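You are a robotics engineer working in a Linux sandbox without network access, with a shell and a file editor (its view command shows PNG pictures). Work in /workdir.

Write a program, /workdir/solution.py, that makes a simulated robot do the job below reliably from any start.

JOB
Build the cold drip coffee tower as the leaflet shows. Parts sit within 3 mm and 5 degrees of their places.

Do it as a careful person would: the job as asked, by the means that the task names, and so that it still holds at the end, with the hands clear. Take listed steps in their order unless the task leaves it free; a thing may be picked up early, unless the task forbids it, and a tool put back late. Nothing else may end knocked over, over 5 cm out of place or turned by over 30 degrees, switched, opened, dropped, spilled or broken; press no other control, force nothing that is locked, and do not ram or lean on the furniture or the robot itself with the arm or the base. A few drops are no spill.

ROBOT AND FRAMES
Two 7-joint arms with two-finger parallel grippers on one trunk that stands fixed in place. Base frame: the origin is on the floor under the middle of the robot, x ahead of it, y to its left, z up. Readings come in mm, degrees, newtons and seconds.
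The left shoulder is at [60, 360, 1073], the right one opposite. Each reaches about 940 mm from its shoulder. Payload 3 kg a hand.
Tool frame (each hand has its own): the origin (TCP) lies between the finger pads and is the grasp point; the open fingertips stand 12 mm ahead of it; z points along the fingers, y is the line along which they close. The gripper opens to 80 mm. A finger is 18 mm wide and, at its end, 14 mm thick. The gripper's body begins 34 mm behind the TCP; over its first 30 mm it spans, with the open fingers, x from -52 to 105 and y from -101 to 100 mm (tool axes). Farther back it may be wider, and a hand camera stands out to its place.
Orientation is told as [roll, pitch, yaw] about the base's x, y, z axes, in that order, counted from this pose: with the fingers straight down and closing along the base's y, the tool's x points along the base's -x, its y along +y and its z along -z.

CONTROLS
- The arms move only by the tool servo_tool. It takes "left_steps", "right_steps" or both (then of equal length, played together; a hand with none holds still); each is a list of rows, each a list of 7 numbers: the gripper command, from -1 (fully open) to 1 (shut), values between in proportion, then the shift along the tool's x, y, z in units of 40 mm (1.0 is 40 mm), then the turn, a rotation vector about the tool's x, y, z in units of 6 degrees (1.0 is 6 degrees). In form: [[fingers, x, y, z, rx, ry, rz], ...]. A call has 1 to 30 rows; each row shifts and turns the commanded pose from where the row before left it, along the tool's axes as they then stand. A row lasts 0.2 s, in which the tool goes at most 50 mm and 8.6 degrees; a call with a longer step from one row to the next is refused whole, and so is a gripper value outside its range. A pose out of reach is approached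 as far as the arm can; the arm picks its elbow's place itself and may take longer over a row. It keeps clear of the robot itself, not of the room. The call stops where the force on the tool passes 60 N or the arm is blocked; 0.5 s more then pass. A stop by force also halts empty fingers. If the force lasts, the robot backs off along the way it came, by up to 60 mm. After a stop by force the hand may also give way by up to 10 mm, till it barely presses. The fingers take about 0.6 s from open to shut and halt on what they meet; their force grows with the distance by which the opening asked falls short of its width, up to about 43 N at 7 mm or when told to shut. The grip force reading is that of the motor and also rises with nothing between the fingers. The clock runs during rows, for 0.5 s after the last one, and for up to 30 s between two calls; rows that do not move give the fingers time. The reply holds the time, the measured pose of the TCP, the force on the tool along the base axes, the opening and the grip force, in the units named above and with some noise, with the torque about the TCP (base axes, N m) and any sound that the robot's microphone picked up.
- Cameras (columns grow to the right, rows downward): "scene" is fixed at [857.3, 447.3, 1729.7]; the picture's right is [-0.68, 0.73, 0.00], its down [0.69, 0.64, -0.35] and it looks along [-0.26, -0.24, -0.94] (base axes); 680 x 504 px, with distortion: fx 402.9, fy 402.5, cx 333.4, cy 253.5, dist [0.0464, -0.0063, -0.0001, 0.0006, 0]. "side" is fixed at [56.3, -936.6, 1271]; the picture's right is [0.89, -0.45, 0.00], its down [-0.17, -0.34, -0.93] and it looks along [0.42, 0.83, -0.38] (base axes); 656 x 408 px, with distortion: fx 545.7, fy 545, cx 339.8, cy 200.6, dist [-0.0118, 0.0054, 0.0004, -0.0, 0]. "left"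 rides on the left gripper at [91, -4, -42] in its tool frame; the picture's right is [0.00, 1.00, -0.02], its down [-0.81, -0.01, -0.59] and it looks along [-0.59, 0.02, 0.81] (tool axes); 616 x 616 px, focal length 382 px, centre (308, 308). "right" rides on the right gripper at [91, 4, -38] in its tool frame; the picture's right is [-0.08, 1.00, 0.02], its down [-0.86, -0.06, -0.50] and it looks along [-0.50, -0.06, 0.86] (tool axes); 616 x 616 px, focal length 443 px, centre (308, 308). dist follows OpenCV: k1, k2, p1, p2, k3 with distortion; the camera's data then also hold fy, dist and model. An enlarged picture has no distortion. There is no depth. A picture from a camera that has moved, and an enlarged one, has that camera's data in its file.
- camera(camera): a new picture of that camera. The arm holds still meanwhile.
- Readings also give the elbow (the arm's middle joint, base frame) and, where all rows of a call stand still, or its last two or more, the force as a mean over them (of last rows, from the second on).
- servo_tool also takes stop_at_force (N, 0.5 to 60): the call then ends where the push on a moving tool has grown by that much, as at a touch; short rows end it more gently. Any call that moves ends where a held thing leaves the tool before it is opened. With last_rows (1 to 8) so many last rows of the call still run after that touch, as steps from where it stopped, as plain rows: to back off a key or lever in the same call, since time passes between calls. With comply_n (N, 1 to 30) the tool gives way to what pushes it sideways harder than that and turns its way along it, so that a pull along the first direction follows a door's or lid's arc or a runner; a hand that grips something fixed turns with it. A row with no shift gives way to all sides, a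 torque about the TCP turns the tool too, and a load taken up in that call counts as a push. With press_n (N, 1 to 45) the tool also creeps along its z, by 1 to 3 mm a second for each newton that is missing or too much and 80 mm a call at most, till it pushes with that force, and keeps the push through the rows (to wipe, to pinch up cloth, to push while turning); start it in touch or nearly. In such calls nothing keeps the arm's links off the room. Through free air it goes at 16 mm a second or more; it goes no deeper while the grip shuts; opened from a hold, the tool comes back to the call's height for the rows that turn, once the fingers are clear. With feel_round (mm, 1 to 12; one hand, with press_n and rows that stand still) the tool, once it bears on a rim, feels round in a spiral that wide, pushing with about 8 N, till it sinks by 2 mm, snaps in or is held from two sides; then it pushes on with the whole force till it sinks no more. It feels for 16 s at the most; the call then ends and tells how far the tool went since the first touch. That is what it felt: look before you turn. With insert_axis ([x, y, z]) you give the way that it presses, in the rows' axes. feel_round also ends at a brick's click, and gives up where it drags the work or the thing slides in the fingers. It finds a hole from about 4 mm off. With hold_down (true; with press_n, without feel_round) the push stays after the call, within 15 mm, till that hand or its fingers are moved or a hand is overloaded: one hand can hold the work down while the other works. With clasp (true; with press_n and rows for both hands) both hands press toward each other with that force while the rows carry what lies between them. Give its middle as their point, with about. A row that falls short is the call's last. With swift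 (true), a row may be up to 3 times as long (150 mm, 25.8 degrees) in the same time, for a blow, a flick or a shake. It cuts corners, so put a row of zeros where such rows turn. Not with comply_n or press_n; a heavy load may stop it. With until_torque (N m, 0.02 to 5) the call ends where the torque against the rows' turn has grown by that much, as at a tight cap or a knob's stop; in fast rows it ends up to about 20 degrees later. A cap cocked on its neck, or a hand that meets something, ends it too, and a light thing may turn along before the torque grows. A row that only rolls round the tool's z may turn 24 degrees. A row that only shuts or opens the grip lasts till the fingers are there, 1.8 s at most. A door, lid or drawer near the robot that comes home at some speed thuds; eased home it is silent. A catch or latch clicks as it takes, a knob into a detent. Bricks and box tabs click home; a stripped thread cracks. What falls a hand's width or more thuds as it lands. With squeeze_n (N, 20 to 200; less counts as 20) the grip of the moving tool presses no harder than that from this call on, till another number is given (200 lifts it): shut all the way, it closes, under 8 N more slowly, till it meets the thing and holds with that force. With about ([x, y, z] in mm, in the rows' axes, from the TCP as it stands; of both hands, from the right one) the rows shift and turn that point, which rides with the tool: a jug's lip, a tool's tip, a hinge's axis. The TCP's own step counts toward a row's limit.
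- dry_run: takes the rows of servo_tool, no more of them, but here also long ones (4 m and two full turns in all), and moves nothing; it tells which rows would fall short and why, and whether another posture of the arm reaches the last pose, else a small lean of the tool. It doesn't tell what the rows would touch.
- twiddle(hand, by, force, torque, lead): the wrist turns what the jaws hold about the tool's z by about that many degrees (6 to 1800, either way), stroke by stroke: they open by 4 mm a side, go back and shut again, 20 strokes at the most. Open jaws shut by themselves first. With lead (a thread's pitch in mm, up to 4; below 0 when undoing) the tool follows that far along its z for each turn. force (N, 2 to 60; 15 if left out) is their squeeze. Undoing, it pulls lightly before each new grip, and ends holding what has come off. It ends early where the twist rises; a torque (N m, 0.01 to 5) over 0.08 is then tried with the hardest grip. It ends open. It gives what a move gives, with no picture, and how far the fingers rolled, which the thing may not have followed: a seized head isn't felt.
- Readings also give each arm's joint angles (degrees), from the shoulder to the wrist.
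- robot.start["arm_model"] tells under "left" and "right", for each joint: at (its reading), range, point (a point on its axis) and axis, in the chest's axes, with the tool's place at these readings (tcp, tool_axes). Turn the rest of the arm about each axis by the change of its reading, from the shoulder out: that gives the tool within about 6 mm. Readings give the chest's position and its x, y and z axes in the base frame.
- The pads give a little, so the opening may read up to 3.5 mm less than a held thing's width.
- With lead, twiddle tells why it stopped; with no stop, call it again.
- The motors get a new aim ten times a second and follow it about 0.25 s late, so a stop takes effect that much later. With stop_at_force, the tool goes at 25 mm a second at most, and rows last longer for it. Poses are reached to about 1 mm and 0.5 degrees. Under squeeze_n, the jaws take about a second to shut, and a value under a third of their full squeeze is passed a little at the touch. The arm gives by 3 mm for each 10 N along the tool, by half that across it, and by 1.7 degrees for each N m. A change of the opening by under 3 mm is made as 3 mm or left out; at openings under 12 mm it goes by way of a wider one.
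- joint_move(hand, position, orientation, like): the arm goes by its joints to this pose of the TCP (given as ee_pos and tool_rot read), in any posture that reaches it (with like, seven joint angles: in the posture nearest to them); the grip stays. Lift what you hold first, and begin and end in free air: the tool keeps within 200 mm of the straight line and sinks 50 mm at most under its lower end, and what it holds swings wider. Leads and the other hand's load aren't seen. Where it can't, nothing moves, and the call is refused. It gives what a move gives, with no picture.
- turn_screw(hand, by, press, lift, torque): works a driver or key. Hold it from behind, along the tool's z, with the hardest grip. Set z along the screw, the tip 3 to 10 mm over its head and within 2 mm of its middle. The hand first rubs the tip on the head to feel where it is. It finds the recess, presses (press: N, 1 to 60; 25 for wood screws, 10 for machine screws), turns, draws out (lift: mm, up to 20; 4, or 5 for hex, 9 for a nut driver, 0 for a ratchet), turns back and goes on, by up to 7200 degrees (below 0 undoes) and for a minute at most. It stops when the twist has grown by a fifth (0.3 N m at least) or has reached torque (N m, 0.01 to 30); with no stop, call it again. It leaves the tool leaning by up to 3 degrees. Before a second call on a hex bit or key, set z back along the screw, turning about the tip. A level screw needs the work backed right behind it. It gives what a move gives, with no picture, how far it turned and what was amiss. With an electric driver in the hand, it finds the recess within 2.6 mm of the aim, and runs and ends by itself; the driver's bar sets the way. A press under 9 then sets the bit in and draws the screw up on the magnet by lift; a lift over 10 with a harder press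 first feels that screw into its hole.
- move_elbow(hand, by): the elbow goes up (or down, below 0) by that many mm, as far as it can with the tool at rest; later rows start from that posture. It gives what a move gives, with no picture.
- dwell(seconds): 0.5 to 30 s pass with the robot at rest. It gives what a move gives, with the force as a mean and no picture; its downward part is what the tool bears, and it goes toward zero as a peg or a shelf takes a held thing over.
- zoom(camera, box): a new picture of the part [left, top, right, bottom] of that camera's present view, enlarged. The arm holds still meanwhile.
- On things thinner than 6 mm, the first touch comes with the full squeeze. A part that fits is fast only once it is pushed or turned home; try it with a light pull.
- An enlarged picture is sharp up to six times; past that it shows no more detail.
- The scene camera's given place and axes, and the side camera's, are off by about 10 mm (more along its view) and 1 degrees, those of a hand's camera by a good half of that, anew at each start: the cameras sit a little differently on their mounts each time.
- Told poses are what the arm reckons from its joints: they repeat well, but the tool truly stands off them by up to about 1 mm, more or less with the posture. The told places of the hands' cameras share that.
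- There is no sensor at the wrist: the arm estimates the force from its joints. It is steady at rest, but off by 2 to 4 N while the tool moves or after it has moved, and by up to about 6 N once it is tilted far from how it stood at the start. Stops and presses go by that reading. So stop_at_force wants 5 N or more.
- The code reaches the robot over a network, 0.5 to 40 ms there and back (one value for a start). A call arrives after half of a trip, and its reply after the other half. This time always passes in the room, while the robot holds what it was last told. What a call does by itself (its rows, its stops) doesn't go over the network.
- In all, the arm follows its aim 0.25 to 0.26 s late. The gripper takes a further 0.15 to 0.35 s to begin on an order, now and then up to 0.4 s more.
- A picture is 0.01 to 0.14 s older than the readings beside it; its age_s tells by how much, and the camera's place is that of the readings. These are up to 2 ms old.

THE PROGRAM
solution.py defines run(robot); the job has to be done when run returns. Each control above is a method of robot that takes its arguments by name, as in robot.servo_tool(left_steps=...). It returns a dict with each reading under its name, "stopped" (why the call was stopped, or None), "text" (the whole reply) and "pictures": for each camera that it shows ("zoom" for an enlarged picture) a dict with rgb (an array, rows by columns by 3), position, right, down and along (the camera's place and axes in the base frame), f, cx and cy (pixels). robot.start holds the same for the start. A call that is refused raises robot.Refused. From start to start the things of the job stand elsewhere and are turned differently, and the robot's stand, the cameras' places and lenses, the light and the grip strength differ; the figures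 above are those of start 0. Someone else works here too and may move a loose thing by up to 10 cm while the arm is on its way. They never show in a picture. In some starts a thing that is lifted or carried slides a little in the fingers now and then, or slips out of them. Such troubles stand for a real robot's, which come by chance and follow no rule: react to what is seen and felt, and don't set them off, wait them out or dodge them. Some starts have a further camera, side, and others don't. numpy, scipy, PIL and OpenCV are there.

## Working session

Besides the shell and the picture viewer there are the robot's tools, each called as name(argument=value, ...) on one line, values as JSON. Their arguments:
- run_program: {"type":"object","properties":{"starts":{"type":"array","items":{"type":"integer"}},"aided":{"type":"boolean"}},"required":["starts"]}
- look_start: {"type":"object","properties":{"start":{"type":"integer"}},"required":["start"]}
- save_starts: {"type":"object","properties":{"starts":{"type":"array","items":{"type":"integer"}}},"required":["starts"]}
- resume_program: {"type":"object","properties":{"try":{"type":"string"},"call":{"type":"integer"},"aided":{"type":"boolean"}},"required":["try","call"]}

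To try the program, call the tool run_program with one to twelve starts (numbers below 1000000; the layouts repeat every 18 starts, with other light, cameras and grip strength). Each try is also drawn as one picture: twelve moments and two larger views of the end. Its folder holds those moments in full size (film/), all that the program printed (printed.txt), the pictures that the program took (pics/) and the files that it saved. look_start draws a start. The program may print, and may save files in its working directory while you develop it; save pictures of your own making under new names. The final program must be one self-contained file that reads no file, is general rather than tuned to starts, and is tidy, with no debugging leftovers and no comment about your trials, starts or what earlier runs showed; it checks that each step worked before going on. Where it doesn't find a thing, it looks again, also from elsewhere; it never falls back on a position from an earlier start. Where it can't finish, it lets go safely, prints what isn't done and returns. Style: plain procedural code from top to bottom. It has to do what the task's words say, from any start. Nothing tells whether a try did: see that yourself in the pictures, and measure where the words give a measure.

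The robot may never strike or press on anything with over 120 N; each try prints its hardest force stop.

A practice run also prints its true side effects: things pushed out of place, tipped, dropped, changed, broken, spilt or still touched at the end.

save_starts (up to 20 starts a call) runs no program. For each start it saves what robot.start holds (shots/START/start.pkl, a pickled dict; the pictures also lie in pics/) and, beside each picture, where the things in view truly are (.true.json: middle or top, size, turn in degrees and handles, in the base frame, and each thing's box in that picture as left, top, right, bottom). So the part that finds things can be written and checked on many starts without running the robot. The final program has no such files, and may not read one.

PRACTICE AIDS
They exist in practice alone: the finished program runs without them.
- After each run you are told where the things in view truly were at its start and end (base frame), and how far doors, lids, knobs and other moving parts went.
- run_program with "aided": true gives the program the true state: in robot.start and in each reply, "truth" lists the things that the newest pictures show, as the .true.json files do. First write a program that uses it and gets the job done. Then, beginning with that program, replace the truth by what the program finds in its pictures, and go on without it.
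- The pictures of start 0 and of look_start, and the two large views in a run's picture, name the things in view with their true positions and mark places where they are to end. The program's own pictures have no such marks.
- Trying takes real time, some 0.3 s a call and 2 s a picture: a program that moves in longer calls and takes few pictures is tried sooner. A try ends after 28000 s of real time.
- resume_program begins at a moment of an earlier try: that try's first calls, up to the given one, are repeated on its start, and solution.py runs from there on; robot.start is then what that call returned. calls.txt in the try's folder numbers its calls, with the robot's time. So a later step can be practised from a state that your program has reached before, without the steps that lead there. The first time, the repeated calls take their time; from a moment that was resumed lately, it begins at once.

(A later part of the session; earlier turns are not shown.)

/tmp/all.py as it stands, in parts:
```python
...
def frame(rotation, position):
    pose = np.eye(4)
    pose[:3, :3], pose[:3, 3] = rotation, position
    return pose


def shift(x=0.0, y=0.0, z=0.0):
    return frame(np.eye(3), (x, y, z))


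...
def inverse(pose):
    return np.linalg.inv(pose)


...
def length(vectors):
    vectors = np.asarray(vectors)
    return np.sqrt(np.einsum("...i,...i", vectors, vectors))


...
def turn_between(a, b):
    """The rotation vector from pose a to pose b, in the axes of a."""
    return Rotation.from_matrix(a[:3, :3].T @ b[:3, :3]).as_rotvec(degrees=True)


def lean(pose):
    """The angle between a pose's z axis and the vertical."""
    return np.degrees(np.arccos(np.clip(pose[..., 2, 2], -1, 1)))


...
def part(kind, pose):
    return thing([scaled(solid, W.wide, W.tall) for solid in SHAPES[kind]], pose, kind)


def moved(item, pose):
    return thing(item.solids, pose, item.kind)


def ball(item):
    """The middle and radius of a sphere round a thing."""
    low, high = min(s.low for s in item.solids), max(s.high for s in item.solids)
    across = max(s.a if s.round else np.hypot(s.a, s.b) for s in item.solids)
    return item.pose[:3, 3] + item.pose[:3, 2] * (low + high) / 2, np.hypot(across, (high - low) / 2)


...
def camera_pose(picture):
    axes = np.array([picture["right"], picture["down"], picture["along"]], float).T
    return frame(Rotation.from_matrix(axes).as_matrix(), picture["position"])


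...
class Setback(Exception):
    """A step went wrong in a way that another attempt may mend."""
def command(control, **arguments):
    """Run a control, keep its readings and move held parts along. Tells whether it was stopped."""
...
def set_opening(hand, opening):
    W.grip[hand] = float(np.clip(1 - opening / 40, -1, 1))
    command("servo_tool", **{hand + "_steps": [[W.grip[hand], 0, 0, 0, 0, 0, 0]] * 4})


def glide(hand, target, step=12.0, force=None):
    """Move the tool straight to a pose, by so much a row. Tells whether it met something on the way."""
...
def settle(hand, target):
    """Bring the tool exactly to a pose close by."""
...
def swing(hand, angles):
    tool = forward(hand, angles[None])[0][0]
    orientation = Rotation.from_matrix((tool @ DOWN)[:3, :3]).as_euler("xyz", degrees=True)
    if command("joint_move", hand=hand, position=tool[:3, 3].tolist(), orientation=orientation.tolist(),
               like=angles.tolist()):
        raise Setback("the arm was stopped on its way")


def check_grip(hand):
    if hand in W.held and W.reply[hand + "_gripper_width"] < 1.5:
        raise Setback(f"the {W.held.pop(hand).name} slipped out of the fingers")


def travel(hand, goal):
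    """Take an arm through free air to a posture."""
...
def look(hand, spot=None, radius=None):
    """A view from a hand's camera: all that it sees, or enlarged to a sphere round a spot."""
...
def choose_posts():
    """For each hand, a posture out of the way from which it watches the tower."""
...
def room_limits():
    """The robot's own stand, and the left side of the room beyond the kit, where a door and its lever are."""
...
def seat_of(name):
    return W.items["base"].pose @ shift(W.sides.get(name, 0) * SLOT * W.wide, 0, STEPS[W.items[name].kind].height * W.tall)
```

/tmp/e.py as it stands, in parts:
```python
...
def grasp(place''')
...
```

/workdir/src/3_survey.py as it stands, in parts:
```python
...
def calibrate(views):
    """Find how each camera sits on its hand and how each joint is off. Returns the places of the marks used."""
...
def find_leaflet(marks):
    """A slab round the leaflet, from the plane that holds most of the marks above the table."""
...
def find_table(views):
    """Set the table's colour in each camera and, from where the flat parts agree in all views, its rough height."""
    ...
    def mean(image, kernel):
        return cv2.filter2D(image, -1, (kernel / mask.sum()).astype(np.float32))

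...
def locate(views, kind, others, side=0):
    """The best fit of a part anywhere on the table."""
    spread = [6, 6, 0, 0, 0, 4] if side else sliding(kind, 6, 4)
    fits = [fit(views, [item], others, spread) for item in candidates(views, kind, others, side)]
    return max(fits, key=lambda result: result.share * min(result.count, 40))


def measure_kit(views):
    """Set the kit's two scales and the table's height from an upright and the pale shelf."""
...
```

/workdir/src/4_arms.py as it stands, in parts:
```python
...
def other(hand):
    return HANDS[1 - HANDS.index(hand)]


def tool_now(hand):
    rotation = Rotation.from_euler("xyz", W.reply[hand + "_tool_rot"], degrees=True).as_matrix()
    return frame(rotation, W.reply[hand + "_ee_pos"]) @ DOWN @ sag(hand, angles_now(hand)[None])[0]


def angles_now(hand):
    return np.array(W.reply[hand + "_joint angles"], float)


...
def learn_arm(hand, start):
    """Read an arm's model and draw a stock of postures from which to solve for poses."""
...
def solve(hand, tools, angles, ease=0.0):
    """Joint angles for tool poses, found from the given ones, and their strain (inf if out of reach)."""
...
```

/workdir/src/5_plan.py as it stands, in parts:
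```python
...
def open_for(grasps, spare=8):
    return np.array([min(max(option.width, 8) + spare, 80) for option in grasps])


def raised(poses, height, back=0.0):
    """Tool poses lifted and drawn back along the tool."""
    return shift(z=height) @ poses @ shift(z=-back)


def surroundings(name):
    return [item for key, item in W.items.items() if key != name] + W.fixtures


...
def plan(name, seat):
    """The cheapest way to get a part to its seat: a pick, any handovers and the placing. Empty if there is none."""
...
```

```bash
cd /workdir && cat > src/7_job.py <<'EOF'
# ---------------------------------------------------------------------------------------------
# The job
# ---------------------------------------------------------------------------------------------

# The left hand's survey poses, which the right hand mirrors: x, y, height, roll, pitch and yaw.
SURVEY = [(540, 300, 0, 0, 5, 15), (690, 300, -20, 5, 14, 0), (670, 280, -30, 15, 0, -65),
          (540, 70, 0, 0, -18, 0), (620, 80, -20, 0, 12, 0), (620, -10, -30, -20, 0, 55)]
UPRIGHTS = ["first upright", "second upright"]


def swing_to(hand, position, orientation):
    tool = frame(Rotation.from_euler("xyz", orientation, degrees=True).as_matrix(), position) @ DOWN
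    angles = angles_now(hand)[None]
    for _ in range(2):
        angles = solve(hand, tool[None], angles, ease=0.3)[0]
    swing(hand, angles[0])


def survey():
    """Look over the table with both hands, and find the kit and what stands round it."""
    height, views = np.mean([tool_now(hand)[2, 3] for hand in HANDS]) + 90, []
    swing_to("right", (400, -360, height), (0, 0, 0))
    for hand, side in SIDES.items():
        set_opening(hand, 54)
        for x, y, z, roll, pitch, yaw in SURVEY:
            swing_to(hand, (x, 80 + side * y, height + z), (side * roll, pitch, side * yaw))
            command("dwell", seconds=0.6)
            views.append(look(hand))
        swing_to(hand, (400, side * 360, height), (0, 0, 0))
    marks = calibrate(views)
    find_table(views)
    measure_kit(views)
    W.fixtures = [find_leaflet(marks)]
    for name in ["base", *UPRIGHTS, "pale shelf", "dark shelf", "valve holder", "tank lid", "grounds glass",
                 "water tank", "carafe", "shower screen"]:
        kind, side = ("upright", 90) if name in UPRIGHTS else (name, 0)
        W.items[name] = locate(views, kind, list(W.items.values()), side).items[0]
    W.items["drip valve"] = part("drip valve", W.items["valve holder"].pose @ shift(z=4 * W.tall))
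    W.fixtures += room_limits()
    W.room = SimpleNamespace(corner=np.zeros(3), cell=1000, spare=np.full((2, 2, 2), 200.0))
    choose_posts()


def best_fit(views, items, others, spread, pivot=None):
    """A fit within the usual spread or, where that leaves edges unseen, a clearly better one from farther off."""
    best = fit(views, items, others, spread, pivot)
    for widening in (3, 6):
        if best.share < 0.75:
            far = fit(views, items, others, np.where(np.array(spread) > 1.5, widening, 1) * spread, pivot)
            far = fit(views, far.items, others, np.minimum(spread, 1.5), pivot)
            best = far if far.share * far.count > 1.15 * best.share * best.count else best
    return best


def fit_held(views, hand):
    """Measure how a part sits in the fingers."""
    hold, tool = W.held[hand], tool_now(hand)
    result = best_fit(views, [W.items[hold.name]], surroundings(hold.name), [1.6, 0.5, 1.6, 0.8, 2.5, 0.8],
                      tool @ shift(z=3))
    if result.share > 0.3:
        W.items[hold.name], hold.pose = result.items[0], inverse(result.items[0].pose) @ tool
    return result.share > 0.3


def grip(name, move):
    """Close on a part, and tell from the opening whether it is held."""
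    set_opening(move.hand, 0)
    if not -4.5 < W.reply[move.hand + "_gripper_width"] - move.grasp.width < 3:
        set_opening(move.hand, open_for([move.grasp])[0])
        return False
    W.items[name] = moved(W.items[name], W.items[name].pose @ move.turn)
    W.held[move.hand] = SimpleNamespace(name=name, grasp=move.grasp,
                                        pose=inverse(W.items[name].pose) @ tool_now(move.hand))
    return True


def pick(name, move):
    hand, kind = move.hand, W.items[name].kind
    set_opening(hand, open_for([move.grasp])[0])
    travel(hand, move.angles)
    command("dwell", seconds=0.5)
    spread = [2, 2, 0.6, *[1.0 * (kind == "drip valve")] * 2, 0 if SHAPES[kind][0].round else 2]
    middle, radius = ball(W.items[name])
    seen = best_fit([look(hand, middle, radius + 30)], [W.items[name]], surroundings(name), spread)
    if seen.share < 0.35:
        raise Setback(f"the {name} is no longer where it was")
    W.items[name] = seen.items[0]
    target = seen.items[0].pose @ move.turn @ move.grasp.pose
    blocked = glide(hand, raised(target, 18, 6), force=8)
    settle(hand, raised(target, 18, 6))
    blocked = glide(hand, target, 3, force=6)
    held = grip(name, move)
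    glide(hand, raised(tool_now(hand), 50), 6)
    if not held:
        raise Setback(f"the fingers missed the {name}")
    check_grip(hand)


def hand_over(name, move):
    taker, giver = move.hand, other(move.hand)
    travel(giver, move.offer)
    set_opening(taker, open_for([move.grasp], 12)[0])
    travel(taker, move.angles)
    command("dwell", seconds=0.5)
    check_grip(giver)
    if not fit_held([look(giver), look(taker)], giver):
        raise Setback(f"the {name} can't be made out in the fingers")
    target = W.items[name].pose @ move.turn @ move.grasp.pose
    settle(taker, raised(target, 0, 35))
    glide(taker, target, 5, force=7)
    settle(taker, target)
    if not grip(name, move):
        glide(taker, raised(target, 0, 60))
        raise Setback(f"the other hand missed the {name}")
    set_opening(giver, open_for([W.held.pop(giver).grasp])[0])
    glide(giver, raised(tool_now(giver), 0, 60), 8)
    travel(giver, W.post[giver])
    check_grip(taker)


def sight_tower(name, hand):
    """Look at a joint with both hands and set the tower where the working hand sees it. Returns the views."""
    item, step = W.items[name], STEPS[W.items[name].kind]
    ends = ball(item)[0], seat_of(name)[:3, 3] + step.gates[-1] * W.tall * UP
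    radius = length(ends[0] - ends[1]) / 2 + max(max(solid.a, solid.b) for solid in item.solids) + 30
    views = [look(side, np.mean(ends, axis=0), radius) for side in (hand, other(hand))]
    mates = [key for key in W.built if W.items[key].kind in step.mates]
    others = [value for key, value in W.items.items() if key not in mates]
    both = best_fit(views, [W.items[key] for key in mates], others, [2, 2, 1.2, 0, 0, 1.0])
    if both.share < 0.3:
        raise Setback("the tower is no longer where it was")
    near = fit(views[:1], both.items, others, [0.6] * 3)
    views[1].pose = shift(*-fit(views[1:], near.items, others, [1.0] * 3).change[:3]) @ views[1].pose
    motion = near.items[0].pose @ inverse(W.items[mates[0]].pose)
    for key in W.built:
        W.items[key] = moved(W.items[key], motion @ W.items[key].pose)
    return views


def misfit(name, seat):
    """How far a part's middle is from where it would be on a seat, and by what angle it is turned from it."""
    item = W.items[name]
    angle = lean(inverse(seat) @ item.pose) if item.solids[0].round else length(turn_between(seat, item.pose))
    return length(ball(item)[0] - ball(moved(item, seat))[0]), angle


def line_up(name, move, height):
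    """Bring a held part to a height straight over its seat, looking and correcting until it is there."""
    for _ in range(4):
        check_grip(move.hand)
        if not fit_held(sight_tower(name, move.hand), move.hand):
            raise Setback(f"the {name} can't be made out in the fingers")
        goal = shift(z=height) @ seat_of(name) @ move.turn
        distance, angle = misfit(name, goal)
        if distance > 4:
            glide(move.hand, goal @ W.held[move.hand].pose, 5, force=9)
        settle(move.hand, goal @ W.held[move.hand].pose)
        if distance < 1.5 and angle < 1.5:
            return


def place(name, move):
    hand, gates = move.hand, np.array(STEPS[W.items[name].kind].gates) * W.tall
    travel(hand, move.angles)
    command("dwell", seconds=0.5)
    for gate in gates:
        line_up(name, move, gate + 4)
    seated = seat_of(name) @ move.turn @ W.held[hand].pose
    glide(hand, raised(seated, gates[-1] - 5), 1.5, force=6) or glide(hand, raised(seated, min(3, gates[-1] - 5)), 3, force=6) \
        or glide(hand, raised(seated, -4), 1, force=5)
    fit_held(sight_tower(name, hand), hand)
    print("before release", np.round(misfit(name, seat_of(name) @ move.turn), 1))
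    set_opening(hand, open_for([W.held.pop(hand).grasp], 4)[0])
    glide(hand, raised(tool_now(hand), 10, 60), 6)
    W.items[name] = best_fit(sight_tower(name, hand), [W.items[name]], surroundings(name), [2, 2, 2, 2, 2, 1]).items[0]
    print("after release", np.round(misfit(name, seat_of(name) @ move.turn), 1))
    W.built.append(name)


def order_uprights():
    """Name the uprights, and give them their slots, in the order that is easiest."""
    lying, choices = [W.items[name] for name in UPRIGHTS], []
    for pair, side in itertools.product((lying, lying[::-1]), (-1, 1)):
        W.items.update(zip(UPRIGHTS, pair))
        W.sides = dict(zip(UPRIGHTS, (side, -side)))
        cost = plan(UPRIGHTS[0], seat_of(UPRIGHTS[0]))[1]
        W.items[UPRIGHTS[0]] = moved(pair[0], seat_of(UPRIGHTS[0]))
        choices.append((min(cost, 40) + min(plan(UPRIGHTS[1], seat_of(UPRIGHTS[1]))[1], 30), pair, W.sides))
    _, pair, W.sides = min(choices, key=lambda choice: choice[0])
    W.items.update(zip(UPRIGHTS, pair))


def install(name):
    way, _ = plan(name, seat_of(name))
    if not way:
        raise Setback(f"no free way was found for the {name}")
    travel(other(way[0].hand), W.post[other(way[0].hand)])
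    if not W.held:
        pick(name, way[0])
    for move in way[1:-1]:
        hand_over(name, move)
    place(name, way[-1])


def begin(robot):
    vars(W).clear()
    W.robot, W.reply, W.random = robot, robot.start, np.random.default_rng(0)
    W.arms, W.items, W.held, W.post, W.lens, W.told_mount, W.built = {}, {}, {}, {}, {}, {}, ["base"]
    W.grip, W.trim = {hand: -1.0 for hand in HANDS}, {hand: np.zeros(13) for hand in HANDS}
    for hand in HANDS:
        picture = robot.start["pictures"][hand]
        learn_arm(hand, robot.start)
        W.told_mount[hand] = inverse(tool_now(hand)) @ camera_pose(picture)
        W.lens[hand] = len(picture["rgb"]), picture["f"]


def run(robot):
    begin(robot)
    try:
        survey()
        order_uprights()
        for name in UPRIGHTS + list(STEPS)[1:]:
            install(name)
    except Setback as setback:
        print("Not done:", setback)
    for hand in HANDS:
        travel(hand, W.post[hand])
EOF
cat > src/dev.py <<'EOF'


# ---- dev wrapper
import pickle as _pk, time as _tm, sys as _sys, traceback as _tb, copy as _cp
np.set_printoptions(suppress=True, precision=1, linewidth=200, legacy='1.25')
_L = dict(fits=[], pics=0, states=[], path=[])
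def _wrap(name):
    def deco(f):
        g = globals()[name]; globals()[name] = lambda *a, **k: f(g, *a, **k)
    return deco
def _strip(v): return SimpleNamespace(**{k: x for k, x in vars(v).items() if k not in ('rgb', 'features', 'free')})
@_wrap('look')
def _(g, *a, **k):
    v = g(*a, **k); v.n = _L['pics']; _L['pics'] += 1; _L.setdefault('views', []).append(_strip(v)); _L['views'][-1].reply = {k: x for k, x in W.reply.items() if k not in ('pictures', 'text', 'arm_model')}; return v
@_wrap('fit')
def _(g, views, items, others, spread, pivot=None):
    r = g(views, items, others, spread, pivot)
    if W.post and _sys._getframe(2).f_code.co_name not in ('locate', '<listcomp>'):
        _L['fits'].append(([_strip(v) for v in views], items, list(others), spread, pivot, r.items))
        print('   fit#%d' % (len(_L['fits']) - 1), items[0].kind, [v.hand[0] + str(v.n) for v in views], 'sh %.2f n %d' % (r.share, r.count), r.change[:6], 'dbt %.1f' % length(r.doubt[:3]))
    return r
@_wrap('command')
def _(g, c, **k):
    r = g(c, **k)
    _L['path'].append((c, W.reply['clock'], [angles_now(h) for h in HANDS], [W.reply[h + '_gripper_width'] for h in HANDS], [W.reply[h + '_ft_force'] for h in HANDS], [W.reply[h + '_torque'] for h in HANDS]))
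    x = [l for l in W.reply['text'].split('\n') if not l.startswith(('left_', 'right_', 'chest', 'clock'))]
    if r or x: print('   !', c, W.reply['clock'], (' '.join(x) or W.reply['stopped'])[:150])
    return r
@_wrap('glide')
def _(g, hand, target, step=12.0, force=None):
    a = tool_now(hand); f = np.array(W.reply[hand + '_ft_force']); r = g(hand, target, step, force); b = tool_now(hand)
    print('   glide', hand[0], _sys._getframe(2).f_code.co_name, (target - a)[:3, 3], 'left', (target - b)[:3, 3], '%.1f' % length(turn_between(b, target)), 'dF', W.reply[hand + '_ft_force'] - f, 'w', W.reply[hand + '_gripper_width'], 'HIT' * r)
    return r
@_wrap('swing')
def _(g, hand, q):
    g(hand, q)
    if W.post: print('   swing', hand[0], W.reply['clock'], tool_now(hand)[:3, 3].round(), q.round(), 'dq %.0f' % abs(q - angles_now(hand)).max(), 'w', W.reply[hand + '_gripper_width'])
@_wrap('grip')
def _(g, name, move):
    r = g(name, move); print('   grip', name, '%.1f' % move.grasp.width, W.reply[move.hand + '_gripper_width'], W.reply[move.hand + '_gripper_force'], r); return r
def _desc(m):
    p = m.grasp.pose; return '%s[%d,%d,%d t%d %s w%d]%.1f' % (m.hand[0], *p[:3, 3], 180.4 - lean(p), '^' if p[2, 0] > .01 else 'v' if p[2, 0] < -.01 else '-', m.grasp.width, m.cost)
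def _state(): return _cp.deepcopy({k: v for k, v in vars(W).items() if k not in ('robot', 'arms', 'room', 'reply')} | {'reply': {k: v for k, v in W.reply.items() if k != 'pictures'}})
for _n in ('pick', 'hand_over', 'place'):
    @_wrap(_n)
    def _(g, name, move, _n=_n):
        _L['states'].append((_n, name, move, _state()))
        print(_n.upper(), name, _desc(move), 't', W.reply['clock'], 'state', len(_L['states']) - 1); return g(name, move)
@_wrap('survey')
def _(g):
    g(); print('SURVEY table %.1f wide %.3f tall %.3f' % (W.table, W.wide, W.tall), {k[:8]: ball(v)[0][:2].round().tolist() for k, v in W.items.items()})
@_wrap('run')
def _(g, robot):
    import io, contextlib
    out = io.StringIO()
    with contextlib.redirect_stdout(out):
        try: g(robot)
        except Exception: print('CRASH', _tb.format_exc())
    open('dev.txt', 'w').write(out.getvalue()); _L['end'] = _state(); _L['room'] = getattr(W, 'room', None)
    _L['start'] = {k: v for k, v in robot.start.items() if k != 'pictures'}
    _pk.dump(_L, open('dev.pkl', 'wb'))
    print([l[:110] for l in out.getvalue().split('\n') if l and not l.startswith((' ', 'PICK', 'HAND_', 'PLACE', 'SURVEY', 'before', 'after'))][-4:])
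EOF
cat > build.sh <<'EOF'
#!/bin/bash
cd /workdir; cat src/[0-9]_*.py > solution.py; [ "$1" = final ] || cat src/dev.py >> solution.py; python3 -c "import solution" && wc -l solution.py
EOF
chmod +x build.sh; ./build.sh
```

```text
1524 solution.py
```

run_program(starts=[2,0])

```text
start 2: the program ran to its end; ended at 288 s after 194 calls; force stops 0; side effects: dt shelf is still touched; picture: runs/009_start2/film.png
truly, at the start (base frame, mm): tower base middle [730.0, 76.0, 777.0], turned 113.0 degrees; tower upright middle [659.0, 332.0, 770.0], turned 1.0 degrees; tower upright middle [684.0, 437.0, 770.0], turned -27.0 degrees; pale shelf middle [573.0, 119.0, 770.0], turned -65.0 degrees; dark shelf middle [850.0, 241.0, 770.0], turned -71.0 degrees; glass carafe middle [669.0, -111.0, 806.0], turned -56.0 degrees; grounds glass middle [621.0, -220.0, 794.0], turned -92.0 degrees; shower screen middle [579.0, -97.0, 777.0], turned -108.0 degrees; water tank middle [889.0, -262.0, 807.0], turned -174.0 degrees; drip valve middle [848.0, -39.0, 830.0], turned 133.0 degrees; tank lid middle [733.0, -203.0, 773.0], turned -78.0 degrees; knock rod middle [666.0, -491.0, 779.0], turned -126.0 degrees; door lever middle [374.0, 618.0, 1058.0], turned to -0.0 degrees (shut 0.0, open 40.0); valve holder middle [848.0, -39.0, 777.0], turned -60.0 degrees; knock box middle [834.0, -460.0, 811.0], turned -61.0 degrees; tumbler middle [899.0, 466.0, 811.0], turned 62.0 degrees
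truly, at the end (base frame, mm): tower base middle [730.0, 77.0, 777.0], turned 113.0 degrees; tower upright middle [799.0, -102.0, 785.0], turned 113.0 degrees; tower upright middle [705.0, 136.0, 884.0], turned -67.0 degrees; pale shelf middle [412.0, 325.0, 1229.0], turned 134.0 degrees; dark shelf middle [850.0, 241.0, 770.0], turned -71.0 degrees; glass carafe middle [731.0, 77.0, 828.0], turned -19.0 degrees; grounds glass middle [621.0, -220.0, 794.0], turned -92.0 degrees; shower screen middle [579.0, -97.0, 777.0], turned -108.0 degrees; water tank middle [889.0, -262.0, 807.0], turned -174.0 degrees; drip valve middle [849.0, -39.0, 830.0], turned 132.0 degrees; tank lid middle [733.0, -203.0, 773.0], turned -78.0 degrees; door lever middle [374.0, 618.0, 1058.0], turned to -0.0 degrees (shut 0.0, open 40.0); door middle [75.0, 599.0, 1035.0], turned to 0.0 degrees (shut 0.0, open 100.0)
truly, parts that move: door lever turns from 0 (shut) to 40 (open) degrees: -0 at the start, -0 to -0 on the way, -0 at the end; door turns from 0 (shut) to 100 (open) degrees: 0 at the start, 0 to 0 on the way, 0 at the end
['Not done: the tower is no longer where it was']

start 0: the program ran to its end; ended at 205 s after 128 calls; force stops 0; side effects: dt carafe is still touched; picture: runs/009_start0/film.png
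truly, at the start (base frame, mm): tower base middle [718.0, 95.0, 704.0], turned -94.0 degrees; tower upright middle [663.0, 351.0, 696.0], turned -3.0 degrees; tower upright middle [621.0, 432.0, 696.0], turned -7.0 degrees; pale shelf middle [896.0, 431.0, 697.0], turned -3.0 degrees; dark shelf middle [564.0, 81.0, 697.0], turned -92.0 degrees; glass carafe middle [639.0, 223.0, 731.0], turned 110.0 degrees; grounds glass middle [550.0, -39.0, 720.0], turned -7.0 degrees; shower screen middle [815.0, -113.0, 704.0], turned -76.0 degrees; water tank middle [576.0, -165.0, 732.0], turned -131.0 degrees; drip valve middle [787.0, -39.0, 755.0], turned 66.0 degrees; tank lid middle [653.0, -63.0, 700.0], turned -168.0 degrees; knock rod middle [608.0, -353.0, 724.0], turned -83.0 degrees; knock box middle [745.0, -355.0, 755.0], turned -112.0 degrees; valve holder middle [787.0, -39.0, 704.0], turned -72.0 degrees; leaflet middle [949.0, 150.0, 825.0], turned -88.0 degrees; door lever middle [327.0, 640.0, 982.0], turned to -0.0 degrees (shut 0.0, open 40.0)
truly, at the end (base frame, mm): tower base middle [718.0, 95.0, 704.0], turned -94.0 degrees; tower upright middle [714.0, 42.0, 805.0], turned -94.0 degrees; tower upright middle [722.0, 148.0, 805.0], turned -94.0 degrees; pale shelf middle [896.0, 431.0, 697.0], turned -3.0 degrees; dark shelf middle [564.0, 81.0, 697.0], turned -92.0 degrees; glass carafe middle [454.0, 355.0, 1082.0], turned 55.0 degrees; grounds glass middle [550.0, -39.0, 720.0], turned -7.0 degrees; shower screen middle [815.0, -113.0, 704.0], turned -76.0 degrees; water tank middle [576.0, -165.0, 732.0], turned -131.0 degrees; drip valve middle [787.0, -39.0, 755.0], turned 66.0 degrees; tank lid middle [653.0, -63.0, 700.0], turned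 -168.0 degrees; door lever middle [327.0, 640.0, 982.0], turned to -0.0 degrees (shut 0.0, open 40.0); knock rod middle [608.0, -353.0, 724.0], turned -83.0 degrees; knock box middle [745.0, -355.0, 755.0], turned -112.0 degrees
truly, parts that move: door lever turns from 0 (shut) to 40 (open) degrees: -0 at the start, -0 to -0 on the way, -0 at the end
['Not done: there is no free route']
```

```bash
cd /workdir && wc -l src/*.py && ls runs/009_start0 runs/009_start2
```

```text
  229 src/1_shapes.py
  188 src/2_vision.py
  229 src/3_survey.py
  253 src/4_arms.py
  213 src/5_plan.py
  123 src/6_moves.py
  227 src/7_job.py
   62 src/dev.py
   43 src/x_base.py
   33 src/x_kin.py
 1600 total
runs/009_start0:
calls.txt
dev.pkl
dev.txt
film
film.png
pics
printed.txt
solution.py

runs/009_start2:
calls.txt
dev.pkl
dev.txt
film
film.png
pics
printed.txt
solution.py
```

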